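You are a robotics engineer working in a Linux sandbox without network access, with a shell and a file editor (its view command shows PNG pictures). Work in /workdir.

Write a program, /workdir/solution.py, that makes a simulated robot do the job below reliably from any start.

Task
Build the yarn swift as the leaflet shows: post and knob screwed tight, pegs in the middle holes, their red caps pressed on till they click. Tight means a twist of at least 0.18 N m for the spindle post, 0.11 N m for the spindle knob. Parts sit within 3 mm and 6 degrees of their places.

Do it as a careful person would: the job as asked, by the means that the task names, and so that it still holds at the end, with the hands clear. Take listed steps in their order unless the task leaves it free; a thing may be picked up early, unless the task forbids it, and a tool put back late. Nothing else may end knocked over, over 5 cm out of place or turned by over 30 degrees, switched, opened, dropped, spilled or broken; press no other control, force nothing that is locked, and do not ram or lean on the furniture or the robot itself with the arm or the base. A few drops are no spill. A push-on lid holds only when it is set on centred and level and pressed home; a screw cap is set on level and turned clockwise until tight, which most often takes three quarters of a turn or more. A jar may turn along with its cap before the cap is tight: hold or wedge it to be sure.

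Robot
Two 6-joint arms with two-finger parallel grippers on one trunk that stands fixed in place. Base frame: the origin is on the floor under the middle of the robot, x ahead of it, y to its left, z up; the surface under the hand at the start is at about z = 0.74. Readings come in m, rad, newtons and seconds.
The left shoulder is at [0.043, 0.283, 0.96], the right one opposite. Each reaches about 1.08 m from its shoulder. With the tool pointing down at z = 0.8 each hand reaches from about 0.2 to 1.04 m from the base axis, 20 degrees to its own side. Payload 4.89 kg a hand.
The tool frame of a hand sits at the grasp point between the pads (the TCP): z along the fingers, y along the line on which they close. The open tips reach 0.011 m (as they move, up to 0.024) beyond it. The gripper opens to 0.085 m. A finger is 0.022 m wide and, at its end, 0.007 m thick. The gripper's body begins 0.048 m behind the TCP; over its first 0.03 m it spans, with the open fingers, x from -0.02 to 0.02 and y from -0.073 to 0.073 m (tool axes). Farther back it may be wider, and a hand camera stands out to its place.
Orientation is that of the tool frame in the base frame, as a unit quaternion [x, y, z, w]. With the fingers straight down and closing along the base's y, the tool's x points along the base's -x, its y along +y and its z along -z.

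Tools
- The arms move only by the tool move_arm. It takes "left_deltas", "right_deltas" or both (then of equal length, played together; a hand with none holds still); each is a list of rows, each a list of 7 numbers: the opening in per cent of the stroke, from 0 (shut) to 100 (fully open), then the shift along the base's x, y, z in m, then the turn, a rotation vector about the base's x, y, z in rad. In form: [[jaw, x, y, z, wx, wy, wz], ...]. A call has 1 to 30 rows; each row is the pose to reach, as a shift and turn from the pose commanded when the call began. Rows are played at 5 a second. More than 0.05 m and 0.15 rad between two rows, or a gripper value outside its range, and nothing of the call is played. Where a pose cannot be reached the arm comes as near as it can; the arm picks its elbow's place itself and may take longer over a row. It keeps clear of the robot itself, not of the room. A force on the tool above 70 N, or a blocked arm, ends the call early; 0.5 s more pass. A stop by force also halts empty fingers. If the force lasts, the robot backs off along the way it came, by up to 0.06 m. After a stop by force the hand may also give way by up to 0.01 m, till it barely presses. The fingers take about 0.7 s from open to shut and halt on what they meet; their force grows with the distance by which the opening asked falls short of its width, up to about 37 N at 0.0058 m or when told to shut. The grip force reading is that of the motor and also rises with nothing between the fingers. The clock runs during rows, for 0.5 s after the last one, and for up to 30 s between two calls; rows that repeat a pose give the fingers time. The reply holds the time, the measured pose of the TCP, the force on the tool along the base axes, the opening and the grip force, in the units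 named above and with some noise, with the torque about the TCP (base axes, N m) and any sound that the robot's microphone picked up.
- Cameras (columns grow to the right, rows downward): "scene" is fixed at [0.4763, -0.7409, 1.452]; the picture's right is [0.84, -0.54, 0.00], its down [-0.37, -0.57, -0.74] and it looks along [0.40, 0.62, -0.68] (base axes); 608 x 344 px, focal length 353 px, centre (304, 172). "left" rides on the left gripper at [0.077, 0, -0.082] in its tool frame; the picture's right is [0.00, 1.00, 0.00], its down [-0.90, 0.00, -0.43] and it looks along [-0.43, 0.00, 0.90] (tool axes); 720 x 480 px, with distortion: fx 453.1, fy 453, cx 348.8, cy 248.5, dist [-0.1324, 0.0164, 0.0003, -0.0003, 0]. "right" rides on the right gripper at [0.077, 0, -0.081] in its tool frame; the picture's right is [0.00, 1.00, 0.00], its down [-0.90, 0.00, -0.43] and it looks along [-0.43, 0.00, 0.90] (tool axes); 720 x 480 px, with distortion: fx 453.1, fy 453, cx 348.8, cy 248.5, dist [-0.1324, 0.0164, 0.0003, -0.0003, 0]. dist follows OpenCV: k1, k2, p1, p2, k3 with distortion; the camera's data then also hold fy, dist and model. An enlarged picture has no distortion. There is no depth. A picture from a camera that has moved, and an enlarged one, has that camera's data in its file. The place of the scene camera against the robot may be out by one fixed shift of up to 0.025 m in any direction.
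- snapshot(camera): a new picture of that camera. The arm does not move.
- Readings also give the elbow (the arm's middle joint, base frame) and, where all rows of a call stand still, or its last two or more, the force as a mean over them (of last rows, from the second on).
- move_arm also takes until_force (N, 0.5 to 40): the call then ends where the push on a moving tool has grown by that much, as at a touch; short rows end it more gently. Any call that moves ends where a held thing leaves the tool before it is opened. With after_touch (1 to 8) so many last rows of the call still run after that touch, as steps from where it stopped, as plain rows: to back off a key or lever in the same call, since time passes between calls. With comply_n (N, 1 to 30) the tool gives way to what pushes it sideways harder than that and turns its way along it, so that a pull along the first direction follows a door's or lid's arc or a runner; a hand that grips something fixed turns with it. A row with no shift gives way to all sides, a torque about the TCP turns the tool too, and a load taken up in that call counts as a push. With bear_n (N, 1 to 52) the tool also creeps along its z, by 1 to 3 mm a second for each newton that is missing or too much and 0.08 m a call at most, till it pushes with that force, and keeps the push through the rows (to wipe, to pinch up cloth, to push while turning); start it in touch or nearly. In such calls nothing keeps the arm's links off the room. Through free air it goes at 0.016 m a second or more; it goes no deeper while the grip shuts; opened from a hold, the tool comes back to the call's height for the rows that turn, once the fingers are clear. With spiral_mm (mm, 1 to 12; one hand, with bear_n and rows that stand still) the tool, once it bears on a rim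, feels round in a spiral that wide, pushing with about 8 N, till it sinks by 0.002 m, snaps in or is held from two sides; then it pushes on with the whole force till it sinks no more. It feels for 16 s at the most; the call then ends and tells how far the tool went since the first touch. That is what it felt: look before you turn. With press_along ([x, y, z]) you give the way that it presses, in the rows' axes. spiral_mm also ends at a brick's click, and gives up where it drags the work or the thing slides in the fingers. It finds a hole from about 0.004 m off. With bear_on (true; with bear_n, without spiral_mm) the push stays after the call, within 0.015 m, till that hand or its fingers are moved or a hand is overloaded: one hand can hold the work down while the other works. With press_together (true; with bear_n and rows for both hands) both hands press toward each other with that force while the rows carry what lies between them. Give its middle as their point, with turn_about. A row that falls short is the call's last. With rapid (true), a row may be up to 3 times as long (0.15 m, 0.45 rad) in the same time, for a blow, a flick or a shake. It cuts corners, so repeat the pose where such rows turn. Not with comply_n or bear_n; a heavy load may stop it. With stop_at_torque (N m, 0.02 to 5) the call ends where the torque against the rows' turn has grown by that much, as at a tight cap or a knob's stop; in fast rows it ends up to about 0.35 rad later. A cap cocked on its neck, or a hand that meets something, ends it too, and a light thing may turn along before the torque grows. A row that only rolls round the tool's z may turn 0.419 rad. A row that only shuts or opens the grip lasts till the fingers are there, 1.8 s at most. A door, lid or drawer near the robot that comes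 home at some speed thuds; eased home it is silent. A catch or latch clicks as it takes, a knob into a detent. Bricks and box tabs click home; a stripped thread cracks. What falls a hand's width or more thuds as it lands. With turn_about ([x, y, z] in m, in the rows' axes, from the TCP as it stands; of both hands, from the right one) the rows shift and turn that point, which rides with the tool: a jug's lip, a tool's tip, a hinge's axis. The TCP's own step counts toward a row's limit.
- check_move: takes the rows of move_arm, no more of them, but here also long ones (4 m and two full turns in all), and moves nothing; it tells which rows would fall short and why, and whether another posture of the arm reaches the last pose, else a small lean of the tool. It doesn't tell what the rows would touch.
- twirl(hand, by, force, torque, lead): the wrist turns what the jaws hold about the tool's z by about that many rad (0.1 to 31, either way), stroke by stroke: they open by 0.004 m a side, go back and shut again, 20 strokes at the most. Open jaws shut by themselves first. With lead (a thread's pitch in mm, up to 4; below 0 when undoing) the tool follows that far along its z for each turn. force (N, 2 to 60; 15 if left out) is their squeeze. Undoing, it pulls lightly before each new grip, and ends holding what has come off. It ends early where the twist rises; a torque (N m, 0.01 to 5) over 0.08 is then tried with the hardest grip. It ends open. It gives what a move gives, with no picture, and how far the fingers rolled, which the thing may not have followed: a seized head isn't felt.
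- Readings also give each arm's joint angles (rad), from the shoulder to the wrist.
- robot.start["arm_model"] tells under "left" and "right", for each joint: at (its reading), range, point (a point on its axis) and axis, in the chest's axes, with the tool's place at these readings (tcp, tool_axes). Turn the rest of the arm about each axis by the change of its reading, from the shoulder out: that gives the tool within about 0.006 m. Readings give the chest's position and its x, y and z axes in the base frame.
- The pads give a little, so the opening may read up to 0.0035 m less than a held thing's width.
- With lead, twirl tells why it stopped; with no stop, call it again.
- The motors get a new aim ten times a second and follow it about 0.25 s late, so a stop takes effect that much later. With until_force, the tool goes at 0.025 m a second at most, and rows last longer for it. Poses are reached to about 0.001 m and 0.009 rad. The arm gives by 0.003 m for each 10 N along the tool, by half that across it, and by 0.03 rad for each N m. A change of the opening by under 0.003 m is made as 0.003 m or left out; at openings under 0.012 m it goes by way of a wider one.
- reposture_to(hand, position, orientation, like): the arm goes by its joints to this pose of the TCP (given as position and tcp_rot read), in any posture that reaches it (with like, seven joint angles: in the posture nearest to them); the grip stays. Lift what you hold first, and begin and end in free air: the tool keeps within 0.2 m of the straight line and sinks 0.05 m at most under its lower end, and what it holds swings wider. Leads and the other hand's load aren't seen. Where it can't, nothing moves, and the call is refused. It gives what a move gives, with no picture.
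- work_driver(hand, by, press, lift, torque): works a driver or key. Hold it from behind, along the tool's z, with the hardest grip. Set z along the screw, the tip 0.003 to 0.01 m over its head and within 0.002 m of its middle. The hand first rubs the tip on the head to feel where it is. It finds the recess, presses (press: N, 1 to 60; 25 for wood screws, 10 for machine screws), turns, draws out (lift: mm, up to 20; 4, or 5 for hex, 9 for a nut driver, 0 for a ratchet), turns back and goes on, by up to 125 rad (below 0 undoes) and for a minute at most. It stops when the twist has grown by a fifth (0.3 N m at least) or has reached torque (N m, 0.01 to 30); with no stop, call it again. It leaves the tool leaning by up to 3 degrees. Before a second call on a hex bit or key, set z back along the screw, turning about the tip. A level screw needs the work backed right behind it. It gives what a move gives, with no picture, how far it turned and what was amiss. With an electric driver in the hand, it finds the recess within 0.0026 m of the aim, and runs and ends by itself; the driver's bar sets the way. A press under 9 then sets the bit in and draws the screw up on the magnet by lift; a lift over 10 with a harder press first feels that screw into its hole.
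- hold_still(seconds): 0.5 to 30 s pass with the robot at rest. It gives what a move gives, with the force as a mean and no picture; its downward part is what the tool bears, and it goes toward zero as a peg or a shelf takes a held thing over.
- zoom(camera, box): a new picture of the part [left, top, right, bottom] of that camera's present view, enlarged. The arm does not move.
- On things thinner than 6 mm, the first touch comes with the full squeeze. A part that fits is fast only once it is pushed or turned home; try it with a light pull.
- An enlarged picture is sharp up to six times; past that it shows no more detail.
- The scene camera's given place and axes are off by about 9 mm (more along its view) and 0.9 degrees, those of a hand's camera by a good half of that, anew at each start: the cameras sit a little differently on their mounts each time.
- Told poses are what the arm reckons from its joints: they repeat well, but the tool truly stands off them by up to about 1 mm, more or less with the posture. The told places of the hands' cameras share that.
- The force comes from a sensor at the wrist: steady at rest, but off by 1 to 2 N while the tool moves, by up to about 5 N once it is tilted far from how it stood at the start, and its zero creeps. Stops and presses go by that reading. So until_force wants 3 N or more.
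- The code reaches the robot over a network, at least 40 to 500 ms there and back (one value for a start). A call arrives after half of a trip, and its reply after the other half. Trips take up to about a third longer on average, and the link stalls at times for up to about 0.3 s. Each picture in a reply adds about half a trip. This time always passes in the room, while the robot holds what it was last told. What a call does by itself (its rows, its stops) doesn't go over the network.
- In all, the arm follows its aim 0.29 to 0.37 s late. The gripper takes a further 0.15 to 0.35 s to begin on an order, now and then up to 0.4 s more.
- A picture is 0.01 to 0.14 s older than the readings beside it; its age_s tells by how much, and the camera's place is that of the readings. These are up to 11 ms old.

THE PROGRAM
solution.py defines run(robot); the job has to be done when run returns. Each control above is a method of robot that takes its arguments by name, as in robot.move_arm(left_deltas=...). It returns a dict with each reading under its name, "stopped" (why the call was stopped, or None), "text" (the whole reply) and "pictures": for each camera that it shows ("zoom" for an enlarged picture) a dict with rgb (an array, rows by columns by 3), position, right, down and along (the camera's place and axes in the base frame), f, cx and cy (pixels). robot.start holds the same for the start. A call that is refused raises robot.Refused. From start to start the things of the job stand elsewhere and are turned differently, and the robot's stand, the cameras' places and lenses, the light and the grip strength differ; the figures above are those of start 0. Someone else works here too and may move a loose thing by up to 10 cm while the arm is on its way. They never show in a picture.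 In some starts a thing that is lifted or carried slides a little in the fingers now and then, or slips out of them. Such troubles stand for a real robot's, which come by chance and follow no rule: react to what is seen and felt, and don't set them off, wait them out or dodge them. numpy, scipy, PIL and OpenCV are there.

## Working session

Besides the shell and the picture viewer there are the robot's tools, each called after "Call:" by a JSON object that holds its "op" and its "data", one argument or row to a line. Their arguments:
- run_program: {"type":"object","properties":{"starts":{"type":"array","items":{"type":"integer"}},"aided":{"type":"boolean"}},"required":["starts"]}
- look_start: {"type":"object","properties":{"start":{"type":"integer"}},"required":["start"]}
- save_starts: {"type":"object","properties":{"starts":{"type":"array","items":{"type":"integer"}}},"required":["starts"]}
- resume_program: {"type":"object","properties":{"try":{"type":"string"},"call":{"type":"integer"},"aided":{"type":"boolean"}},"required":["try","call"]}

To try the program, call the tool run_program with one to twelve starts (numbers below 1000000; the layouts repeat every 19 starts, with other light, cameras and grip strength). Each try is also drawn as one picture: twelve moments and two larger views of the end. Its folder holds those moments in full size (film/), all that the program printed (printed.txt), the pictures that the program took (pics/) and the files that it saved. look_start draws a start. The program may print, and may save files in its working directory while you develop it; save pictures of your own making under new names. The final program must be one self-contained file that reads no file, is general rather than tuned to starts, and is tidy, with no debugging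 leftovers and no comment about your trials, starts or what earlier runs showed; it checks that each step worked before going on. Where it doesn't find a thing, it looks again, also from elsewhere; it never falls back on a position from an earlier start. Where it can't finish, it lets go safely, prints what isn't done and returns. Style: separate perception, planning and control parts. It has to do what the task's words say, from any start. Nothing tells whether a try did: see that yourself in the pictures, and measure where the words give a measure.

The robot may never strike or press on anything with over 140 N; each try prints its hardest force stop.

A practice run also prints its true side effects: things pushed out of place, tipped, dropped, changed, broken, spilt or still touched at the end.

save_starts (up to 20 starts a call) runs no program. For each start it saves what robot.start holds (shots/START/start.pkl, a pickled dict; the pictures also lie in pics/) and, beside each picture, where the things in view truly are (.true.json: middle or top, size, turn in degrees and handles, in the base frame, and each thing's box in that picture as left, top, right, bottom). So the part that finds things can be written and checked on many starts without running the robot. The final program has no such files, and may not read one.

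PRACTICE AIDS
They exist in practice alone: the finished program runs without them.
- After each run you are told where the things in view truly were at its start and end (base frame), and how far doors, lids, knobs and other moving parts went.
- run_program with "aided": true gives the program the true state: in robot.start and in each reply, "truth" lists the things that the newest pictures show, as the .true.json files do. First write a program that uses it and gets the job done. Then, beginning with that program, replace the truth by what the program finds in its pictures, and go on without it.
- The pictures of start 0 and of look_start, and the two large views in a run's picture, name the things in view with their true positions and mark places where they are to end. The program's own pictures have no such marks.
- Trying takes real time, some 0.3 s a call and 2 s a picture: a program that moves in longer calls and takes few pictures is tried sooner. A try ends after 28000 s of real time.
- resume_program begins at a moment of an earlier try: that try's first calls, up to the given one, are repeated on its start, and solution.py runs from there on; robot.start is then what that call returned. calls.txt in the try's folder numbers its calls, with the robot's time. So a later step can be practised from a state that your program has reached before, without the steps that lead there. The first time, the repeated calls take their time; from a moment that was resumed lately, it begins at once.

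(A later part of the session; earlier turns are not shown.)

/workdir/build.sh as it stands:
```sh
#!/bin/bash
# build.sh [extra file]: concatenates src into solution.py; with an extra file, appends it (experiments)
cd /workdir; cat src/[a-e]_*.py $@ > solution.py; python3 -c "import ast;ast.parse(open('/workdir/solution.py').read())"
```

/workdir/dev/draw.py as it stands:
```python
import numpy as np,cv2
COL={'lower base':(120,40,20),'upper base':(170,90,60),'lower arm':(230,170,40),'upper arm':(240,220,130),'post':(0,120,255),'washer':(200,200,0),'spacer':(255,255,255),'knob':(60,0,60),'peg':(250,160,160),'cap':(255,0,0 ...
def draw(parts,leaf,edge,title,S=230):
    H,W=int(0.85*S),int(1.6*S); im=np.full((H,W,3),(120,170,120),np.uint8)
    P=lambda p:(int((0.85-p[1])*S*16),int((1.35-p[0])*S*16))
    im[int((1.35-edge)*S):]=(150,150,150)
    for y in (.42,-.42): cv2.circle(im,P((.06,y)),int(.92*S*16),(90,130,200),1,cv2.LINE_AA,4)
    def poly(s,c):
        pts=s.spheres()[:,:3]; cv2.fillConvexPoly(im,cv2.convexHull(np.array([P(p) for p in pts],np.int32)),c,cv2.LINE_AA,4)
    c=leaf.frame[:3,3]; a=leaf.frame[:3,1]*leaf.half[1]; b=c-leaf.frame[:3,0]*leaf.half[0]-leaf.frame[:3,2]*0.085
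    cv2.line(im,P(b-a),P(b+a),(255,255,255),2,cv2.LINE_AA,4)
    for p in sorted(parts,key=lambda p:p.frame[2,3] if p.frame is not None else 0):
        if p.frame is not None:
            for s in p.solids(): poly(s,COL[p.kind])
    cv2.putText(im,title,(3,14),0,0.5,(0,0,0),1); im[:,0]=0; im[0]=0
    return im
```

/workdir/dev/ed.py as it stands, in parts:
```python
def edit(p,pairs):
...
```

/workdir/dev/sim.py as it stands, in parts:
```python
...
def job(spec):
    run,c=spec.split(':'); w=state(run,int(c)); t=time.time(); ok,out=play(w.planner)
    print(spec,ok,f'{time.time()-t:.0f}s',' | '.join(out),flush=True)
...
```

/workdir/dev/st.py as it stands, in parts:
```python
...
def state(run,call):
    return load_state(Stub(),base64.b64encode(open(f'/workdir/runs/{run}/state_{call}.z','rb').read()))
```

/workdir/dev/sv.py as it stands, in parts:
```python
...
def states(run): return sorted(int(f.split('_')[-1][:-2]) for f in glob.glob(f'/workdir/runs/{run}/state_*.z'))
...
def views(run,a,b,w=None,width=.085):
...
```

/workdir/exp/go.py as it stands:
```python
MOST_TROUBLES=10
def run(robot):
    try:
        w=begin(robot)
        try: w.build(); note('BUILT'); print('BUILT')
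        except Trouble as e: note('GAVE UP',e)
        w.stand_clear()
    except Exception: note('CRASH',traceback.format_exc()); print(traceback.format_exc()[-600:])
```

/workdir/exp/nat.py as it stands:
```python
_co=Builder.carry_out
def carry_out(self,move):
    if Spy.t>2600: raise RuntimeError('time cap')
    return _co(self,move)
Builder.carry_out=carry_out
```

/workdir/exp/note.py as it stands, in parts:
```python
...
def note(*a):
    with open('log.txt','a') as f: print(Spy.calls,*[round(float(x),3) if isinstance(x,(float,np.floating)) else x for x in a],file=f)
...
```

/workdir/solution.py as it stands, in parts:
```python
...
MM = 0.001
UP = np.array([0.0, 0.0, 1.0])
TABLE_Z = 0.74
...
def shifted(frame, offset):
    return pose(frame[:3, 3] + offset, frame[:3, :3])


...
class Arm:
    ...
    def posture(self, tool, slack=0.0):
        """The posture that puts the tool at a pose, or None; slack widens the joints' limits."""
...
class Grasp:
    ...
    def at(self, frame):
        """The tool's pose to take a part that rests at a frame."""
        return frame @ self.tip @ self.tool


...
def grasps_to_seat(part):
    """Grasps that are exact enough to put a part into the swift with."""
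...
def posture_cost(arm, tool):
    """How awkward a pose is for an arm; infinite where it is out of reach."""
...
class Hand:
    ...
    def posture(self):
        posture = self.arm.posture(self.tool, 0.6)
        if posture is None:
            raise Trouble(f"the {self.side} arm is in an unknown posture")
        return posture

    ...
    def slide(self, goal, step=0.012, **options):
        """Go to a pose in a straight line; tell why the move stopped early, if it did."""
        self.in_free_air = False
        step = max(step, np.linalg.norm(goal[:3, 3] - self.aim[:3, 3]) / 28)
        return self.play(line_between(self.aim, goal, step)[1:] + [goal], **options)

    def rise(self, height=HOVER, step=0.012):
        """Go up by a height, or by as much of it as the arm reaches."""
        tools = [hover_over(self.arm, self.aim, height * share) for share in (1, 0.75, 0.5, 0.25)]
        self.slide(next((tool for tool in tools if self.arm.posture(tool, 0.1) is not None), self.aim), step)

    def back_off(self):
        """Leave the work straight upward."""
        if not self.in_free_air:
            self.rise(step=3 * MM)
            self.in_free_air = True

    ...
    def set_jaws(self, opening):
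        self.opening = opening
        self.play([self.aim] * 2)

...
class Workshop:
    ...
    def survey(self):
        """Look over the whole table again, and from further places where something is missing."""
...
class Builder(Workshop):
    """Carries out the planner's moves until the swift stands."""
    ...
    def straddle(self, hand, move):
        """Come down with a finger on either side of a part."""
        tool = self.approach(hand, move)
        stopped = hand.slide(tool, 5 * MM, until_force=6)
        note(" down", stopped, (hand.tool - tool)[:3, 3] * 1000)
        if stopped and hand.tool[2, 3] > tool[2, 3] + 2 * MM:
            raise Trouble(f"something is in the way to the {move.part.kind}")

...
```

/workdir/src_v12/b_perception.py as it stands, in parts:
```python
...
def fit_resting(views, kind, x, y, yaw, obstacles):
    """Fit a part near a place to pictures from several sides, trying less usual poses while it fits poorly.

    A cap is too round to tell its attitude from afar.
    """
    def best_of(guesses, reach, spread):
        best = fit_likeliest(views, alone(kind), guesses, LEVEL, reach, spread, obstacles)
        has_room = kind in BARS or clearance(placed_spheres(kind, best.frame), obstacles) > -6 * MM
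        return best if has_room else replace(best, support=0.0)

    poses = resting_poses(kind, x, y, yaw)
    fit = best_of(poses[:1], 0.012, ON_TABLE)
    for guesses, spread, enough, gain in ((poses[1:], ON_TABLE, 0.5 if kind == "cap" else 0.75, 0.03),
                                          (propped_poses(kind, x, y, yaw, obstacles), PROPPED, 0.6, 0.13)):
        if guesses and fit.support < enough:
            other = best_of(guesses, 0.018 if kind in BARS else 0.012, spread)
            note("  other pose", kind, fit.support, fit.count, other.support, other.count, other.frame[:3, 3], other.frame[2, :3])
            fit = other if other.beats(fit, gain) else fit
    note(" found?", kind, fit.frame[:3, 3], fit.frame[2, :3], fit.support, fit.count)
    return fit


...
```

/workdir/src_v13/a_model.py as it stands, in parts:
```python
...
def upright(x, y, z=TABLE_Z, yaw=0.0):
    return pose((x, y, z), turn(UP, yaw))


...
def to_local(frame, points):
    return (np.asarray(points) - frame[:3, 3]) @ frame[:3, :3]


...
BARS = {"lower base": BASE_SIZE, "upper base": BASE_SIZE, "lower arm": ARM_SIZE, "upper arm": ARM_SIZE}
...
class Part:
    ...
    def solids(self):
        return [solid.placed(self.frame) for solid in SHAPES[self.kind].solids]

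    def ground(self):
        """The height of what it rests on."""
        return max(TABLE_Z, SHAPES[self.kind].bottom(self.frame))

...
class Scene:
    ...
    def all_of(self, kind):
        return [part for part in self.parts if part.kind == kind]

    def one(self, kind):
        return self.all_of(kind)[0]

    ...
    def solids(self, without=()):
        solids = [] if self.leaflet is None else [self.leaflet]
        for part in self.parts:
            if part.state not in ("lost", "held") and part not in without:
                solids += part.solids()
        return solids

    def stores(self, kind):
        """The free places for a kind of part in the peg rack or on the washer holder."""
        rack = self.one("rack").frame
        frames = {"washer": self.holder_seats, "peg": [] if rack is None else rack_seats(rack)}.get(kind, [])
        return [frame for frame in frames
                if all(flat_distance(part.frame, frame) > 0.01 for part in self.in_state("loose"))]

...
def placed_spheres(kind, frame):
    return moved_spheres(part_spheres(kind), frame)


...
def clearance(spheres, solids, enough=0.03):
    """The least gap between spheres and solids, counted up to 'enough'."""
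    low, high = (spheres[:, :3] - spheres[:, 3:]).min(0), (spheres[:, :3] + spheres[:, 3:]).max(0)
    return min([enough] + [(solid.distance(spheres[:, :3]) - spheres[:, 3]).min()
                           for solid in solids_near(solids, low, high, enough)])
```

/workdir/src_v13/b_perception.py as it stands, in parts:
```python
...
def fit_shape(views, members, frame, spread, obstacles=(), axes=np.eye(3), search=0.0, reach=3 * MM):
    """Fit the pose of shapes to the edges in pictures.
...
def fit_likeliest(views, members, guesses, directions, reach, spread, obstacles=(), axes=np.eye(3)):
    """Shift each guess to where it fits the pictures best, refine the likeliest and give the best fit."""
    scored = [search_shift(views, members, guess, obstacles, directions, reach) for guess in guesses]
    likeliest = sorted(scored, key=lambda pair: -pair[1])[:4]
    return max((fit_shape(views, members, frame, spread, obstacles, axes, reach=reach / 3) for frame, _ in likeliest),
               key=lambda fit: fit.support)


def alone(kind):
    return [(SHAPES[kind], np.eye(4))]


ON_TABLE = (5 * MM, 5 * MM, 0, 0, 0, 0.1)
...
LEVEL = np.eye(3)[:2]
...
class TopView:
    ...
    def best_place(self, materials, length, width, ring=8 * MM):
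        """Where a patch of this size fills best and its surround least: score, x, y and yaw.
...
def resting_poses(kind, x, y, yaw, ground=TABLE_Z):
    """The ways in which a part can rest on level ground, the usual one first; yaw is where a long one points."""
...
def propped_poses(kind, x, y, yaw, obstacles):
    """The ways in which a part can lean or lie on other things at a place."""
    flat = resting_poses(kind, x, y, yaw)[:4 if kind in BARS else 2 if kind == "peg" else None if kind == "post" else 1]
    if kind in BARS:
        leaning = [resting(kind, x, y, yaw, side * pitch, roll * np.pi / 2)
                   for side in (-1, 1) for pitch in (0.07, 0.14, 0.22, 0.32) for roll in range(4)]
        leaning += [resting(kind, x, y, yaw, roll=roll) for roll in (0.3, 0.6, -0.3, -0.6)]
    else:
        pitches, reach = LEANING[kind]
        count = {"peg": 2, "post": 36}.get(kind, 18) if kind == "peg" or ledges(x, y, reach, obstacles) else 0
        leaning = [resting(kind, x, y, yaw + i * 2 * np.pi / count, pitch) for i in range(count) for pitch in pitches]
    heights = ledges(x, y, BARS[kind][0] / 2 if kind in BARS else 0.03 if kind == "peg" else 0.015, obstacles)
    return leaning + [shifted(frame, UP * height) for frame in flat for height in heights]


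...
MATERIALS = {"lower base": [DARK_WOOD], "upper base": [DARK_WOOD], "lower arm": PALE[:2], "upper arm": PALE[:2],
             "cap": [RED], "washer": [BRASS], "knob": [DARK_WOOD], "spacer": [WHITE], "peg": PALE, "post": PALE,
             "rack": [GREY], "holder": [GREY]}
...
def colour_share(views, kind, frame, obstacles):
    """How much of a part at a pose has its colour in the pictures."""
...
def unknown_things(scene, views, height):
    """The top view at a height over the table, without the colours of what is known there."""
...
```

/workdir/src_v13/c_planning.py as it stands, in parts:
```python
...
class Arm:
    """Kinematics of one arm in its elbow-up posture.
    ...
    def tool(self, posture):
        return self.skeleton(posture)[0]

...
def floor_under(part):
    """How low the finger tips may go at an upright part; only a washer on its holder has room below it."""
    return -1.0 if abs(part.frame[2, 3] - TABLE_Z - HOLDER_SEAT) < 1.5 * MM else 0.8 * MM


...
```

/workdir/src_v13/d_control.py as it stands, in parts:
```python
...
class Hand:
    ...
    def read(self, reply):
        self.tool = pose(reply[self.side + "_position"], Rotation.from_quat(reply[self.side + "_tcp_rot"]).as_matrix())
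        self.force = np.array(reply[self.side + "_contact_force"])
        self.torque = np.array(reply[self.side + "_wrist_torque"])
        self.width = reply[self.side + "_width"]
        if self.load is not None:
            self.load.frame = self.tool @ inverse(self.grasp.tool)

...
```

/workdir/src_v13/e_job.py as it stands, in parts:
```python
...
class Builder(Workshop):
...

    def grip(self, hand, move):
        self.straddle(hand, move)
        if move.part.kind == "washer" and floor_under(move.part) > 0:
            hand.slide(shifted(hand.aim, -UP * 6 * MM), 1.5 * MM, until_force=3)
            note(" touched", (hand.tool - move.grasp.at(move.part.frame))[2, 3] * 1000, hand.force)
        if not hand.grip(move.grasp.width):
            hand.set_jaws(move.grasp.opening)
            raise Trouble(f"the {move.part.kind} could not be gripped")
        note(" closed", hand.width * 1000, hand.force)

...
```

```bash
cd /workdir && cat dev/sim.py | head -40; cat > /tmp/w.py <<'E'
exec(open('/workdir/dev/sim.py').read().split("def job(spec)")[0])
import re
for run in ('059_start0','059_start4','059_start12'):
    L=open(f'/workdir/runs/{run}/log.txt').read().split('\n'); S=states(run)
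    for i,l in enumerate(L):
        if 'PICK washer' in l and any('touched' in x for x in L[i:i+5]):
            n=int(l.split()[0]); w=state(run,n); sc=w.scene
            nums=[list(map(float,x.split())) for x in re.findall(r'\[([^\]]*)\]',l)]
            arm=Arm('left' if 'left' in l else 'right'); tool=arm.tool(np.array(nums[1]))
            p=[q for q in sc.all_of('washer') if q.state=='loose'][0]
            loc=to_local(sc.rotor,p.frame[:3,3]); ax=0 if abs(loc[0])>abs(loc[1]) else 1
            along=sc.rotor[:3,ax]
            print(run,n,'r %.0f off %.1f'%(abs(loc[ax])*1000,loc[1-ax]*1000),'closing vs arm %.0f deg'%np.degrees(np.arccos(abs(tool[:3,1]@along))),'tilt %.2f'%np.arccos(-tool[2,2]),[x[4:60] for x in L[i+3:i+5]])
E
python3 /tmp/w.py
```

```text
# planning-only continuation from a saved state: sim.py RUN:CALL ...
exec(open('/workdir/dev/sv.py').read())
from draw import draw
def play(P,limit=30,until=None):
    s=P.scene; out=[]
    for _ in range(limit):
        t=time.time()
        try: m=P.next_move()
        except Trouble as e: out.append('!!'+str(e)); return False,out
        if m is None: return True,out
        built=m.part.state=='built'; tl=lambda fr,g:round(float(np.arccos(np.clip(-(fr@g.tool)[2,2],-1,1))),1); dt=time.time()-t; dt=f' {dt:.0f}s' if dt>8 else ''
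        if m.drag and built and m.seat.turns: s.move_swift(s.base,m.goal@inverse(m.seat.place)); out.append('spin'+dt)
        elif m.drag and built: o=(m.goal-m.part.frame)[:3,3]; s.shift_swift(o); out.append(f'TOW({m.part.kind} {o[:2].round(2)}){dt}')
        elif built:
            m.seat.fast=True
            if m.partner: m.partner.seat.fast=True
            elif m.part.kind=='cap': out.append('SINGLE')
        elif m.seat:
            s.fill(m.seat,m.part); m.seat.fast=m.part.kind!='cap'
            if m.part is until: out.append('seat'+dt); return True,out
            if m.cost>3: out.append(f'({m.part.kind} {m.cost:.1f})')
        else:
            out.append(f'{m.part.kind} {("drag" if m.grasp.width else "NUDGE"+str((m.goal-m.part.frame)[:2,3].round(2))) if m.drag else "hand" if m.partner else "by"} {tl(m.part.frame,m.grasp)}>{tl(m.goal,m.grasp)}{dt}')
            m.part.frame=(m.partner or m).goal
    return False,out+['!!LOOP']
def job(spec):
    run,c=spec.split(':'); w=state(run,int(c)); t=time.time(); ok,out=play(w.planner)
    print(spec,ok,f'{time.time()-t:.0f}s',' | '.join(out),flush=True)
if __name__=='__main__' and 'sim.py' in sys.argv[0]:
    from multiprocessing import Pool
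    with Pool(2) as Q: Q.map(job,sys.argv[1:],1)
059_start0 342 r 101 off -1.1 closing vs arm 15 deg tilt 0.00 [' touched -5.543 [0.1 0.6 0.2]', 'TROUBLE the washer could not be gripped']
059_start0 370 r 103 off 1.5 closing vs arm 44 deg tilt 0.00 [' touched -6.143 [-0.7  0.5  1.2]', '  STOPPED stopped in row 2 (right hand): the held thing ']
059_start0 398 r 105 off 2.2 closing vs arm 72 deg tilt 0.00 [' touched -5.343 [0.2 0.2 0.3]', 'TROUBLE the washer could not be gripped']
059_start0 426 r 106 off 0.7 closing vs arm 0 deg tilt nan [' touched -5.043 [0.4 0.  0.4]', 'TROUBLE the washer could not be gripped']
059_start0 454 r 110 off 1.4 closing vs arm 60 deg tilt 0.00 [' touched -5.743 [-0.1  0.6  0.9]', 'TROUBLE the washer could not be gripped']
059_start0 482 r 110 off 3.9 closing vs arm 28 deg tilt 0.00 [' touched -5.243 [0.2 0.1 0.1]', 'TROUBLE the washer could not be gripped']
059_start0 510 r 110 off 2.2 closing vs arm 28 deg tilt 0.00 [' touched -5.643 [-0.4  0.7  1.2]', 'TROUBLE the washer could not be gripped']
059_start0 538 r 111 off 2.3 closing vs arm 57 deg tilt 0.00 [' touched -5.643 [-0.2  0.   0. ]', 'TROUBLE the washer could not be gripped']
059_start0 566 r 110 off 1.6 closing vs arm 86 deg tilt nan [' touched -5.943 [ 0.2  0.1 -0.1]', 'TROUBLE the washer could not be gripped']
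059_start0 595 r 111 off -1.2 closing vs arm 0 deg tilt 0.00 [' touched -5.643 [ 0.3 -0.2  1.8]', 'TROUBLE the washer could not be gripped']
059_start4 338 r 167 off -0.9 closing vs arm 9 deg tilt 0.00 [' touched -6.243 [-0.1  0.1 -0.3]', 'TROUBLE the washer could not be gripped']
059_start4 366 r 171 off -0.5 closing vs arm 20 deg tilt 0.00 [' touched -6.143 [-0.4  0.3 -0.7]', 'TROUBLE the washer could not be gripped']
059_start4 394 r 171 off 1.9 closing vs arm 40 deg tilt 0.00 [' touched -6.143 [-0.5  0.3 -0.3]', '  STOPPED stopped in row 2 (left hand): the held thing l']
059_start4 422 r 169 off 3.8 closing vs arm 49 deg tilt 0.00 [' touched -5.543 [-0.3  0.8 -0.2]', 'TROUBLE the washer could not be gripped']
059_start4 450 r 169 off 5.2 closing vs arm 72 deg tilt 0.00 [' touched -5.543 [-0.7  0.8 -0.4]', ' closed 27.3 [-0.7  0.6 -0.4]']
059_start12 338 r 97 off -6.2 closing vs arm 28 deg tilt 0.00 [' touched -5.843 [0.3 0.1 1.7]', 'TROUBLE the washer could not be gripped']
059_start12 365 r 97 off -5.9 closing vs arm 3 deg tilt 0.00 [' touched -5.743 [-0.2  0.2  1.3]', 'TROUBLE the washer could not be gripped']
059_start12 392 r 100 off -5.6 closing vs arm 56 deg tilt 0.00 [' touched -6.043 [ 0.1 -0.2  1. ]', 'TROUBLE the washer could not be gripped']
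059_start12 419 r 100 off -5.7 closing vs arm 33 deg tilt 0.00 [' touched -5.543 [0.8 0.1 1.3]', 'TROUBLE the washer could not be gripped']
059_start12 446 r 101 off -5.6 closing vs arm 87 deg tilt 0.00 [' touched -5.943 [0.6 0.3 0.4]', 'TROUBLE the washer could not be gripped']
059_start12 473 r 103 off 0.9 closing vs arm 90 deg tilt 0.00 [' touched -5.443 [-0.3  0.5  0.7]', 'TROUBLE the washer could not be gripped']
059_start12 502 r 102 off -2.4 closing vs arm 59 deg tilt 0.00 [' touched -5.743 [0.3 0.9 1.3]', 'TROUBLE the washer could not be gripped']
059_start12 529 r 106 off -1.9 closing vs arm 59 deg tilt 0.00 [' touched -5.543 [-0.6  0.1  0.8]', 'TROUBLE the washer could not be gripped']
059_start12 556 r 107 off -1.4 closing vs arm 28 deg tilt 0.00 [' touched -5.643 [0.8 0.5 0.9]', 'TROUBLE the washer could not be gripped']
059_start12 585 r 106 off -0.4 closing vs arm 61 deg tilt 0.00 [' touched -5.643 [0.1 0.  1.9]', ' closed 27.1 [-0.2  0.1  1.7]']/tmp/w.py:13: RuntimeWarning: invalid value encountered in arccos
  print(run,n,'r %.0f off %.1f'%(abs(loc[ax])*1000,loc[1-ax]*1000),'closing vs arm %.0f deg'%np.degrees(np.arccos(abs(tool[:3,1]@along))),'tilt %.2f'%np.arccos(-tool[2,2]),[x[4:60] for x in L[i+3:i+5]])
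```

```bash
cd /workdir && cp -r src src_v14 2>/dev/null; cat > exp/p60.py <<'E'
FORCE={}
A=-np.pi/4
PLAN={0:[('washer',2,(.085,A,.846))],4:[('washer',2,(.16,A,.846))],12:[('washer',2,(.12,A,.846))]}
_grip=Builder.grip
def grip(self,hand,move):
    p=move.part
    if not (p.kind=='washer' and p.frame[2,3]>TABLE_Z+.05): return _grip(self,hand,move)
    c=self.scene; first=True
    for rep in range(2):
      for ang in (0,60,90,30):
        for depth in (1.5,0,3,-1):
            loc=to_local(c.rotor,p.frame[:3,3]); ax=0 if abs(loc[0])>abs(loc[1]) else 1; along=c.rotor[:3,ax]
            gs=[g for g in grasps_to_seat(p) if g.tool[2,2]<-.9999 and g.opening>g.width+.012 and hand.arm.posture(g.at(p.frame)) is not None]
            g=min(gs,key=lambda g:abs(np.degrees(np.arccos(min(1,abs(g.at(p.frame)[:3,1]@along))))-ang)+5*posture_cost(hand.arm,g.at(p.frame)))
            m=replace(move,grasp=g)
            try:
                self.straddle(hand,m)
            except Trouble as e:
                note('X trouble',e); hand.back_off(); self.survey(); continue
            hand.slide(shifted(hand.aim,-UP*depth*MM),1.5*MM,until_force=3)
            z=(hand.tool-g.at(p.frame))[2,3]*1000
            ok=hand.grip(g.width); w=hand.width
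            note('X',ang,'depth',depth,'z',z,'r',abs(loc[ax])*1000,'off',loc[1-ax]*1000,'ok',bool(ok),w*1000,hand.force)
            hand.set_jaws(g.width+.006); hand.rise(.012,2*MM); hand.set_jaws(g.opening); hand.rise(.04)
    raise RuntimeError('done')
Builder.grip=grip
E
./build.sh exp/note.py exp/drops.py exp/force.py exp/p60.py exp/nat.py exp/go.py && python3 -c "import ast;ast.parse(open('solution.py').read())"
```

```text
(no output)
```

Call:
{"op": "run_program", "data": {
  "starts": [0,4,12],
  "aided": true
}}

```text
start 0: the program ran to its end; ended at 1486 s after 692 calls; force stops 0; side effects: none; picture: runs/060_start0/film.png
truly, at the start (base frame, m): 
truly, at the end (base frame, m): studded foot bar middle [0.731, -0.078, 0.756], turned -112.0 degrees; cross foot bar middle [0.73, -0.078, 0.751], turned 159.0 degrees; swift arm middle [0.73, -0.078, 0.824], turned 62.0 degrees; swift arm middle [0.73, -0.078, 0.824], turned -28.0 degrees; brass washer middle [0.777, 0.006, 0.834], turned -105.0 degrees; yarn peg middle [0.755, -0.335, 0.793], turned -90.0 degrees; yarn peg middle [0.805, -0.335, 0.793], turned -90.0 degrees; yarn peg middle [0.855, -0.335, 0.793], turned -90.0 degrees; yarn peg middle [0.905, -0.335, 0.793], turned -90.0 degrees; spindle post middle [0.731, -0.078, 0.804], turned 163.0 degrees; spindle knob middle [0.989, 0.031, 0.752], turned 34.0 degrees; peg cap middle [0.69, 0.06, 0.75], turned -82.0 degrees; peg cap middle [0.719, -0.231, 0.75], turned -120.0 degrees; peg cap middle [0.785, -0.259, 0.75], turned -125.0 degrees; peg cap middle [0.69, 0.15, 0.75], turned 137.0 degrees; leaflet middle [1.163, 0.086, 0.873], turned -81.0 degrees
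Looking again: the washer left the left hand
Traceback (most recent call last):
  File "solution.py", line 3081, in run
    try: w.build(); note('BUILT'); print('BUILT')
         ~~~~~~~^^
  File "solution.py", line 2909, in build
    self.carry_out(move)
    ~~~~~~~~~~~~~~^^^^^^
  File "solution.py", line 3075, in carry_out
    return _co(self,move)
  File "solution.py", line 2877, in carry_out
    self.grip(hand, move)
    ~~~~~~~~~^^^^^^^^^^^^
  File "solution.py", line 3070, in grip
    raise RuntimeError('done')
RuntimeError: done

start 4: the program ran to its end; ended at 1333 s after 673 calls; force stops 0; side effects: none; picture: runs/060_start4/film.png
truly, at the start (base frame, m): 
truly, at the end (base frame, m): studded foot bar middle [0.729, -0.118, 0.756], turned -117.0 degrees; cross foot bar middle [0.729, -0.118, 0.751], turned 155.0 degrees; swift arm middle [0.729, -0.118, 0.824], turned -117.0 degrees; swift arm middle [0.729, -0.118, 0.824], turned -27.0 degrees; brass washer middle [0.81, 0.04, 0.834], turned -75.0 degrees; yarn peg middle [0.755, -0.385, 0.793], turned -90.0 degrees; yarn peg middle [0.805, -0.385, 0.793], turned -90.0 degrees; yarn peg middle [0.855, -0.385, 0.793], turned -90.0 degrees; yarn peg middle [0.905, -0.385, 0.793], turned -90.0 degrees; spindle post middle [0.729, -0.118, 0.804], turned -6.0 degrees; spindle knob middle [0.657, -0.002, 0.752], turned -114.0 degrees; peg cap middle [0.869, -0.3, 0.75], turned -85.0 degrees; peg cap middle [0.769, -0.33, 0.75], turned -93.0 degrees; peg cap middle [0.76, -0.264, 0.75], turned -75.0 degrees; peg cap middle [0.979, -0.278, 0.75], turned 107.0 degrees; leaflet middle [1.144, 0.067, 0.873], turned -93.0 degrees
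Looking again: the washer left the left hand
Traceback (most recent call last):
  File "solution.py", line 3081, in run
    try: w.build(); note('BUILT'); print('BUILT')
         ~~~~~~~^^
  File "solution.py", line 2909, in build
    self.carry_out(move)
    ~~~~~~~~~~~~~~^^^^^^
  File "solution.py", line 3075, in carry_out
    return _co(self,move)
  File "solution.py", line 2877, in carry_out
    self.grip(hand, move)
    ~~~~~~~~~^^^^^^^^^^^^
  File "solution.py", line 3070, in grip
    raise RuntimeError('done')
RuntimeError: done

start 12: the program ran to its end; ended at 1385 s after 680 calls; force stops 0; side effects: sw washer1 on the floor; picture: runs/060_start12/film.png
truly, at the start (base frame, m): 
truly, at the end (base frame, m): studded foot bar middle [0.714, -0.004, 0.756], turned 54.0 degrees; cross foot bar middle [0.714, -0.004, 0.751], turned 145.0 degrees; swift arm middle [0.714, -0.005, 0.824], turned -122.0 degrees; swift arm middle [0.714, -0.005, 0.824], turned -34.0 degrees; brass washer middle [0.765, 0.407, 0.001], turned -129.0 degrees; yarn peg middle [0.755, -0.235, 0.793], turned -90.0 degrees; yarn peg middle [0.805, -0.235, 0.793], turned -90.0 degrees; yarn peg middle [0.855, -0.235, 0.793], turned -90.0 degrees; yarn peg middle [0.905, -0.235, 0.793], turned -90.0 degrees; spindle post middle [0.714, -0.004, 0.804], turned 163.0 degrees; spindle knob middle [0.97, 0.282, 0.752], turned 64.0 degrees; peg cap middle [0.776, 0.193, 0.75], turned 17.0 degrees; peg cap middle [0.773, -0.179, 0.75], turned -12.0 degrees; peg cap middle [0.892, -0.272, 0.75], turned 178.0 degrees; peg cap middle [0.661, -0.3, 0.75], turned -44.0 degrees
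Looking again: the washer left the left hand
ile "solution.py", line 3081, in run
    try: w.build(); note('BUILT'); print('BUILT')
         ~~~~~~~^^
  File "solution.py", line 2909, in build
    self.carry_out(move)
    ~~~~~~~~~~~~~~^^^^^^
  File "solution.py", line 3075, in carry_out
    return _co(self,move)
  File "solution.py", line 2877, in carry_out
    self.grip(hand, move)
    ~~~~~~~~~^^^^^^^^^^^^
  File "solution.py", line 3057, in grip
    loc=to_local(c.rotor,p.frame[:3,3]); ax=0 if abs(loc[0])>abs(loc[1]) else 1; along=c.rotor[:3,ax]
                         ~~~~~~~^^^^^^
TypeError: 'NoneType' object is not subscriptable
```

```bash
cd /workdir; for s in 0 4 12; do echo == $s; grep " X " runs/060_start$s/log.txt | cut -c1-130; done
```

```text
== 0
366 X 0 depth 1.5 z -1.843 r 87.217 off 0.686 ok True 26.6 [ 0.4 -0.2 -0.4]
376 X 0 depth 0 z 0.157 r 86.694 off 0.107 ok False 20.2 [-0.5  0.3  0.2]
386 X 0 depth 3 z -3.443 r 86.107 off -0.166 ok False 20.2 [0.  0.4 0.2]
396 X 0 depth -1 z 1.057 r 89.192 off 0.387 ok False 20.5 [-0.4  0.6 -0.5]
406 X 60 depth 1.5 z -1.843 r 91.706 off -0.695 ok True 27.4 [-0.2  0.1 -0.3]
416 X 60 depth 0 z -0.343 r 91.788 off -0.041 ok True 26.6 [-0.2  0.5 -0.1]
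426 X 60 depth 3 z -3.143 r 91.089 off 0.351 ok False 20.2 [0.  0.5 0.5]
436 X 60 depth -1 z 1.057 r 90.794 off 0.98 ok False 21.2 [-0.3  0.3 -0.3]
446 X 90 depth 1.5 z -1.343 r 88.727 off 0.861 ok True 26.6 [-0.1  0.4  0. ]
456 X 90 depth 0 z -0.343 r 87.633 off 1.978 ok True 27.4 [-0.4  0.6 -0.2]
462 X trouble the washer is not where it was
488 X 90 depth -1 z 0.557 r 89.919 off -2.335 ok False 20.5 [-0.1 -0.1  0. ]
498 X 30 depth 1.5 z -1.643 r 90.084 off -2.432 ok False 16.9 [0.2 0.1 0.1]
508 X 30 depth 0 z -0.243 r 89.751 off -3.523 ok False 16.6 [ 0.6 -0.1  0.6]
518 X 30 depth 3 z -3.043 r 94.376 off -0.491 ok False 20.5 [-0.3 -0.4  0.4]
528 X 30 depth -1 z 1.357 r 98.008 off 1.813 ok False 19.4 [ 0.3 -0.3  0.2]
538 X 0 depth 1.5 z -1.843 r 100.333 off 3.153 ok True 27.4 [ 0.2 -0.5  0. ]
548 X 0 depth 0 z -0.143 r 99.213 off 2.866 ok True 27.4 [ 0.  -0.3 -0.3]
558 X 0 depth 3 z -3.043 r 98.273 off 3.447 ok False 20.2 [ 0.2 -0.4  0.5]
568 X 0 depth -1 z 1.057 r 96.891 off 3.428 ok False 20.2 [-0.3 -0.5 -0.2]
578 X 60 depth 1.5 z -1.343 r 98.981 off 3.266 ok True 26.6 [-0.2  0.2  0.1]
588 X 60 depth 0 z -0.243 r 100.954 off 3.265 ok False 20.2 [ 0.  -0.2  0.3]
598 X 60 depth 3 z -2.843 r 100.781 off 2.034 ok False 20.2 [ 0.1 -0.1  0.2]
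608 X 60 depth -1 z 1.157 r 100.057 off 1.17 ok False 20.2 [ 0.  -0.1  0.1]
618 X 90 depth 1.5 z -1.443 r 101.029 off 5.274 ok False 20.5 [-0.3  0.2  0.2]
628 X 90 depth 0 z 0.257 r 100.488 off 4.395 ok False 20.5 [0.  0.3 0.1]
638 X 90 depth 3 z -2.843 r 100.045 off 1.801 ok True 26.6 [ 0.  -0.2 -0.1]
648 X 90 depth -1 z 0.957 r 98.861 off -4.625 ok False 20.2 [ 0.3 -0.2  0.2]
658 X 30 depth 1.5 z -1.743 r 98.243 off -4.653 ok True 26.6 [ 0.2 -0.4  0.4]
668 X 30 depth 0 z 0.457 r 97.969 off -3.73 ok False 20.2 [0.  0.3 0.4]
678 X 30 depth 3 z -2.843 r 97.175 off -3.979 ok False 15.5 [0.2 0.5 0.3]
688 X 30 depth -1 z 0.857 r 90.88 off -7.45 ok False 20.2 [0.3 0.  0.4]
== 4
359 X 0 depth 1.5 z -1.943 r 160.472 off 0.834 ok False 19.7 [-0.4  0.  -0.6]
369 X 0 depth 0 z 0.057 r 160.56 off 0.338 ok False 19.7 [-0.5  0.2 -0.2]
379 X 0 depth 3 z -3.343 r 165.031 off 0.403 ok False 14.8 [-0.2  0.2 -0.4]
389 X 0 depth -1 z 1.257 r 164.595 off 0.654 ok False 20.3 [-0.6  0.  -1. ]
399 X 60 depth 1.5 z -1.443 r 170.114 off 0.375 ok True 28.1 [-0.2  0.4 -0.6]
409 X 60 depth 0 z 0.157 r 169.968 off 0.599 ok False 20.0 [-0.4  0.2 -0.5]
419 X 60 depth 3 z -2.743 r 169.923 off 0.798 ok False 19.7 [-0.5  0.6 -0.4]
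429 X 60 depth -1 z 1.257 r 169.906 off 0.305 ok False 19.7 [-0.5  0.3 -0.7]
439 X 90 depth 1.5 z -1.543 r 172.226 off -6.172 ok True 28.1 [-0.3  1.1 -0.4]
449 X 90 depth 0 z -0.443 r 172.153 off -6.277 ok False 19.7 [-0.4  0.5 -0.5]
459 X 90 depth 3 z -3.343 r 172.254 off -6.512 ok False 19.7 [-0.3  1.1 -0.2]
469 X 90 depth -1 z 1.257 r 171.813 off -2.318 ok False 20.0 [-0.4  0.7 -0.6]
479 X 30 depth 1.5 z -1.943 r 170.925 off 2.738 ok False 20.0 [-0.4  0.8 -0.3]
489 X 30 depth 0 z 0.057 r 171.278 off 2.72 ok False 20.0 [-0.5  0.8 -0.5]
499 X 30 depth 3 z -2.743 r 173.773 off 0.047 ok True 27.3 [-0.4  0.8 -0.5]
509 X 30 depth -1 z 0.557 r 174.898 off -0.801 ok False 20.3 [-0.5  1.2 -0.4]
519 X 0 depth 1.5 z -1.943 r 174.885 off -0.768 ok True 27.3 [-0.4  0.6 -0.5]
529 X 0 depth 0 z 0.257 r 176.652 off -1.845 ok False 20.3 [-0.6  1.  -0.3]
539 X 0 depth 3 z -2.843 r 176.021 off -1.554 ok True 27.3 [-0.5  0.4 -0.1]
549 X 0 depth -1 z 1.057 r 176.47 off -1.847 ok False 20.3 [-0.5  1.  -0.5]
559 X 60 depth 1.5 z -1.543 r 176.071 off -1.611 ok True 27.3 [-0.6  0.6 -0.5]
569 X 60 depth 0 z 0.257 r 176.344 off -1.716 ok False 20.3 [-0.5  0.9 -0.3]
579 X 60 depth 3 z -2.843 r 176.275 off -1.647 ok True 27.3 [-0.7  0.5 -0.4]
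589 X 60 depth -1 z 0.857 r 174.481 off 0.523 ok False 20.0 [-0.5  0.4 -0.8]
599 X 90 depth 1.5 z -1.443 r 174.609 off 0.373 ok True 27.3 [-0.5  0.6 -0.3]
609 X 90 depth 0 z 0.457 r 173.153 off 1.676 ok False 20.3 [-0.6  0.8 -0.3]
619 X 90 depth 3 z -3.043 r 173.453 off 1.056 ok True 27.3 [-0.7  0.7 -0.7]
629 X 90 depth -1 z 1.257 r 173.287 off 0.724 ok False 20.3 [-0.5  0.5 -0.7]
639 X 30 depth 1.5 z -1.543 r 173.274 off -0.238 ok True 26.7 [-0.6  0.4 -0.8]
649 X 30 depth 0 z -0.043 r 172.949 off 0.02 ok False 20.3 [-0.3  0.3 -0.6]
659 X 30 depth 3 z -2.743 r 173.05 off -0.248 ok True 26.7 [-0.2  0.4 -0.3]
669 X 30 depth -1 z 1.057 r 175.307 off -1.725 ok False 20.3 [-0.1  0.5 -0.6]
== 12
344 X 0 depth 1.5 z -1.443 r 120.382 off 0.196 ok True 28.1 [-0.2  0.7  1. ]
354 X 0 depth 0 z 0.057 r 121.095 off -0.255 ok False 19.6 [-0.1  0.1  1. ]
364 X 0 depth 3 z -2.943 r 120.801 off -0.266 ok False 19.6 [-0.7  0.2  0.8]
374 X 0 depth -1 z 1.357 r 120.006 off -0.483 ok False 19.6 [-0.3  0.4 -0.1]
384 X 60 depth 1.5 z -1.343 r 125.86 off -0.281 ok True 28.1 [-0.8 -0.6  0.7]
394 X 60 depth 0 z -0.043 r 125.032 off -0.336 ok False 19.6 [-0.8 -0.2  0.2]
404 X 60 depth 3 z -2.943 r 124.78 off -1.273 ok False 19.6 [0.2 0.3 1.2]
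414 X 60 depth -1 z 0.957 r 124.34 off -1.924 ok False 19.6 [-0.4 -0.7  1. ]
424 X 90 depth 1.5 z -1.743 r 126.231 off 5.164 ok True 28.1 [-1.   0.4  1.2]
434 X 90 depth 0 z -0.043 r 125.61 off 4.105 ok False 19.6 [-0.4  0.9  1. ]
444 X 90 depth 3 z -2.943 r 125.241 off 3.516 ok False 19.6 [-0.2  0.   1.3]
454 X 90 depth -1 z 0.557 r 125.364 off 3.396 ok False 19.6 [-0.2 -0.2  1.1]
464 X 30 depth 1.5 z -1.943 r 124.862 off 13.709 ok False 16.8 [0.1 0.5 0.3]
474 X 30 depth 0 z -0.043 r 124.882 off 12.79 ok False 19.6 [0.2 0.1 0.4]
484 X 30 depth 3 z -2.643 r 132.172 off 19.38 ok False 9.9 [ 0.  -0.9  1.3]
494 X 30 depth -1 z 1.457 r 130.888 off 18.586 ok False 20.0 [-0.2  0.9  0.6]
504 X 0 depth 1.5 z -1.243 r 138.818 off 25.866 ok True 27.6 [-0.6  0.7  0.4]
514 X 0 depth 0 z -0.143 r 138.034 off 25.364 ok False 20.5 [-0.3  0.5  0.9]
524 X 0 depth 3 z -2.843 r 138.278 off 25.393 ok False 20.5 [-0.5  0.9  0.9]
534 X 0 depth -1 z 0.857 r 134.061 off 24.852 ok False 20.5 [-0.1  0.8  0.1]
544 X 60 depth 1.5 z -1.543 r 139.209 off 25.313 ok True 27.1 [ 0.5 -0.2  0.9]
554 X 60 depth 0 z -0.143 r 138.695 off 25.335 ok False 20.0 [-0.1  1.1  0.6]
564 X 60 depth 3 z -2.543 r 138.402 off 24.749 ok True 26.9 [-0.2  0.4  1.1]
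574 X 60 depth -1 z 0.657 r 136.83 off 21.946 ok False 20.0 [0.1 0.7 0.6]
584 X 90 depth 1.5 z -1.343 r 135.915 off 21.709 ok True 26.9 [-0.2  0.6  0.3]
594 X 90 depth 0 z 0.357 r 134.738 off 19.464 ok False 20.7 [-0.7  0.   0.3]
604 X 90 depth 3 z -2.743 r 134.736 off 18.639 ok False 20.0 [0.5 0.3 0.3]
614 X 90 depth -1 z 1.057 r 134.671 off 17.772 ok False 20.0 [-0.5 -0.1 -0.2]
624 X 30 depth 1.5 z -1.643 r 134.463 off 10.12 ok True 26.9 [-0.7  0.1  0.7]
634 X 30 depth 0 z -0.143 r 134.797 off 9.171 ok False 20.0 [-0.4  0.3  0.4]
640 X trouble the washer is not where it was
```

```bash
cd /workdir && python3 - <<'E'
exec(open('/workdir/dev/ed.py').read())
edit('src/e_job.py',[('''    def grip(self, hand, move):
        self.straddle(hand, move)
        if move.part.kind == "washer" and floor_under(move.part) > 0:
            hand.slide(shifted(hand.aim, -UP * 6 * MM), 1.5 * MM, until_force=3)
''','''    def grip(self, hand, move):
        """Shut the fingers on a part; about a washer they first touch down, and only just where that gives way."""
        self.straddle(hand, move)
        if move.part.kind == "washer" and floor_under(move.part) > 0:
            on_arms = move.part.ground() > TABLE_Z + 0.05
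            hand.slide(shifted(hand.aim, -UP * (1.7 if on_arms else 6) * MM), 1.5 * MM, until_force=3)
''')])
edit('src/b_perception.py',[('''    flat = resting_poses(kind, x, y, yaw)[:4 if kind in BARS else 2 if kind == "peg" else None if kind == "post" else 1]
''','''    poses = resting_poses(kind, x, y, yaw)
    flat = {"peg": poses[:2] + poses[-1:], "post": poses}.get(kind, poses[:4 if kind in BARS else 1])
''')])
E
time python3 dev/refind.py 059_start14
```

```text
059_start14 60 80 8 10s same upper base loose
059_start14 187 208 8 16s same post loose
059_start14 601 644 18 204s same peg lost
real	3m34.452s
user	3m50.581s
sys	0m1.543s
```

```bash
cd /workdir && sed -n 190,300p src/b_perception.py; cat > /tmp/p.py <<'E'
exec(open('/workdir/dev/sim.py').read().split("def job(spec)")[0])
np.set_printoptions(precision=4,suppress=True)
run='059_start14'; w=state(run,601); sc=w.scene
vs=[v for v in views(run,602,622,w) if v.lens.any()]
print(sc.one('rack').frame[:3,3],[s[:3,3] for s in sc.stores('peg')])
t=time.time(); fit=fit_shape(vs,alone('peg'),upright(.857,-.324,TABLE_Z+.036),ON_TABLE,sc.solids()); print(fit.frame[:3,3],fit.support,fit.count,time.time()-t)
print(clearance(placed_spheres('peg',fit.frame),sc.solids()))
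top=unknown_things(sc,vs,.06); print(top.best_place(MATERIALS['peg'],.018,None))
top=unknown_things(sc,vs,.08); print(top.best_place(MATERIALS['peg'],.018,None))
for s in sc.stores('peg'):
    t=time.time(); fit=fit_likeliest(vs,alone('peg'),[shifted(s,UP*.016)],LEVEL,.02,ON_TABLE,sc.solids()); print(fit.frame[:3,3],fit.support,fit.count,time.time()-t, colour_share(vs,'peg',fit.frame,sc.solids()))
    fit=fit_shape(vs,alone('peg'),s,ON_TABLE,sc.solids()); print('  in hole',fit.support,colour_share(vs,'peg',s,sc.solids()))
E
python3 /tmp/p.py
```

```text
    def beats(self, other, margin):
        """Tell whether this fit is better than another, and not just because less of it is in view."""
        return (self.support > other.support + margin
                and self.count * (self.support - 0.3) > other.count * (other.support - 0.3))


def search_shift(views, members, frame, obstacles, directions, reach, grid=25):
    """Shift a frame within a plane to where the pictures show its edges best; also give the score."""
    steps = np.linspace(-reach, reach, grid)
    shifts = np.array(list(itertools.product(steps, steps))) @ directions
    total, count = np.zeros(len(shifts)), 1
    for view in views:
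        points, _, normals = visible_edges(view, members, frame, obstacles)
        if len(points):
            thin = slice(None, None, len(points) // 250 + 1)
            world = to_world(frame, points[thin])
            blur = np.median(view.pixels_per_metre(world)) * (steps[1] - steps[0]) * 0.6
            strength = view.edge_strength(view.project(world[:, None] + shifts), normals[thin], blur)
            total, count = total + np.minimum(strength, 0.35).sum(0), count + len(world)
    return shifted(frame, shifts[total.argmax()]), total.max() / count


def fit_shape(views, members, frame, spread, obstacles=(), axes=np.eye(3), search=0.0, reach=3 * MM):
    """Fit the pose of shapes to the edges in pictures.

    spread tells how unsure the pose is: three shifts and three turns, along the given axes.
    """
    spread, prior = np.array(spread, float), frame
    free = spread > 0
    if search:
        plane = axes.T[np.argsort(-spread[:3], kind="stable")[:2]]
        frame, _ = search_shift(views, members, frame, obstacles, plane, search)
    basis = np.kron(np.eye(2), axes)[:, free]
    support, count = 0.0, 0
    for reach in (reach, reach * 0.7, reach * 0.5, 1.0 * MM, 0.7 * MM, 0.7 * MM):
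        rows, errors, sizes, count = [], [], [], 0
        for view in views:
            points, pixels, normals = visible_edges(view, members, frame, obstacles)
            if len(points) < 3:
                continue
            world = to_world(frame, points)
            scale = view.pixels_per_metre(world)
            offsets, found = match_edges(view, pixels, normals, np.maximum(reach * scale, 2.0))
            slope = np.column_stack([((view.project(world + step) - pixels) * normals).sum(1) / 1e-4
                                     for step in np.eye(3) * 1e-4])
            rows.append(np.hstack([slope, np.cross(world - frame[:3, 3], slope)])[found] @ basis)
            errors.append(offsets[found])
            sizes.append(np.maximum(0.25 * reach * scale, 0.5)[found])
            count += len(points)
        if sum(map(len, errors)) < 8:
            return Fit(frame, 0.0, count)
        rows, errors, sizes = np.concatenate(rows), np.concatenate(errors), np.concatenate(sizes)
        moved = change_between(prior, frame) @ basis
        stiffness = np.diag(spread[free] ** -2.0)
        step = np.zeros(free.sum())
        for _ in range(5):
            weights = min(1, 20 / len(errors)) / (sizes ** 2 + (errors - rows @ step) ** 2)
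            weighted = rows.T * weights
            step = np.linalg.solve(weighted @ rows + stiffness, weighted @ errors - stiffness @ moved)
        frame = changed(frame, basis @ step)
        support = float((np.abs(errors - rows @ step) < 2.2 * sizes).sum() / count)
    return Fit(frame, support, count)


def fit_likeliest(views, members, guesses, directions, reach, spread, obstacles=(), axes=np.eye(3)):
    """Shift each guess to where it fits the pictures best, refine the likeliest and give the best fit."""
    scored = [search_shift(views, members, guess, obstacles, directions, reach) for guess in guesses]
    likeliest = sorted(scored, key=lambda pair: -pair[1])[:4]
    return max((fit_shape(views, members, frame, spread, obstacles, axes, reach=reach / 3) for frame, _ in likeliest),
               key=lambda fit: fit.support)


def alone(kind):
    return [(SHAPES[kind], np.eye(4))]


ON_TABLE = (5 * MM, 5 * MM, 0, 0, 0, 0.1)
PROPPED = (5 * MM, 5 * MM, 5 * MM, 0.05, 0.05, 0.1)
LEVEL = np.eye(3)[:2]


# --------------------------------------------------------------------------------------
# Searching the table
# --------------------------------------------------------------------------------------

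class TopView:
    """The materials on a level plane over the table, pooled from several views."""
    CELL = 2.5 * MM

    def __init__(self, views, obstacles=(), z=TABLE_Z + 0.016, xs=(0.45, 1.35), ys=(-0.85, 0.9)):
        grid = np.meshgrid(np.arange(*xs, self.CELL), np.arange(*ys, self.CELL), [z], indexing="ij")
        self.points = np.stack(grid, -1)[:, :, 0]
        votes = np.zeros(self.points.shape[:2] + (OTHER + 1,), np.float32)
        for view in views:
            seen = view.sees(self.points, obstacles, 3 * MM, 6 * MM)
            pixels = np.rint(view.project(self.points[seen])).astype(int)
            rays = self.points[seen] - view.eye
            steepness = (rays[:, 2] / np.linalg.norm(rays, axis=1)) ** 4
            votes[(*np.nonzero(seen), view.materials()[pixels[:, 1], pixels[:, 0]])] += steepness
        self.seen = votes.sum(2) > 0
        self.shares = votes / np.maximum(votes.sum(2, keepdims=True), 1e-6)

    def erase(self, solids, margin, materials=range(OTHER + 1)):
        """Take known things out of the further search."""
        for solid in solids:
            level = self.points.copy()
            level[..., 2] = np.minimum(level[..., 2], solid.frame[2, 3])
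            self.shares[solid.distance(level) < margin] *= ~np.isin(range(OTHER + 1), materials)

    def best_place(self, materials, length, width, ring=8 * MM):
        """Where a patch of this size fills best and its surround least: score, x, y and yaw.
[ 0.8297 -0.3346  0.74  ] [array([ 0.7547, -0.3346,  0.76  ]), array([ 0.8547, -0.3347,  0.76  ])]
[ 0.8568 -0.3235  0.776 ] 0.8642297650130548 383 0.25798821449279785
8.673617379884035e-18
(0.5914066433906555, np.float64(0.8750000000000004), np.float64(-0.3050000000000116), 0.0)
(0.5847244262695312, np.float64(1.1125000000000005), np.float64(-0.16000000000001469), 0.0)
[ 0.7773 -0.3143  0.776 ] 0.2085201793721973 446 0.16878342628479004 0.5
  in hole 0.09921671018276762 0.16666666666666666
[ 0.8568 -0.3235  0.776 ] 0.8694516971279374 383 0.16424345970153809 1.0
  in hole 0.17941176470588235 0.7142857142857143
```

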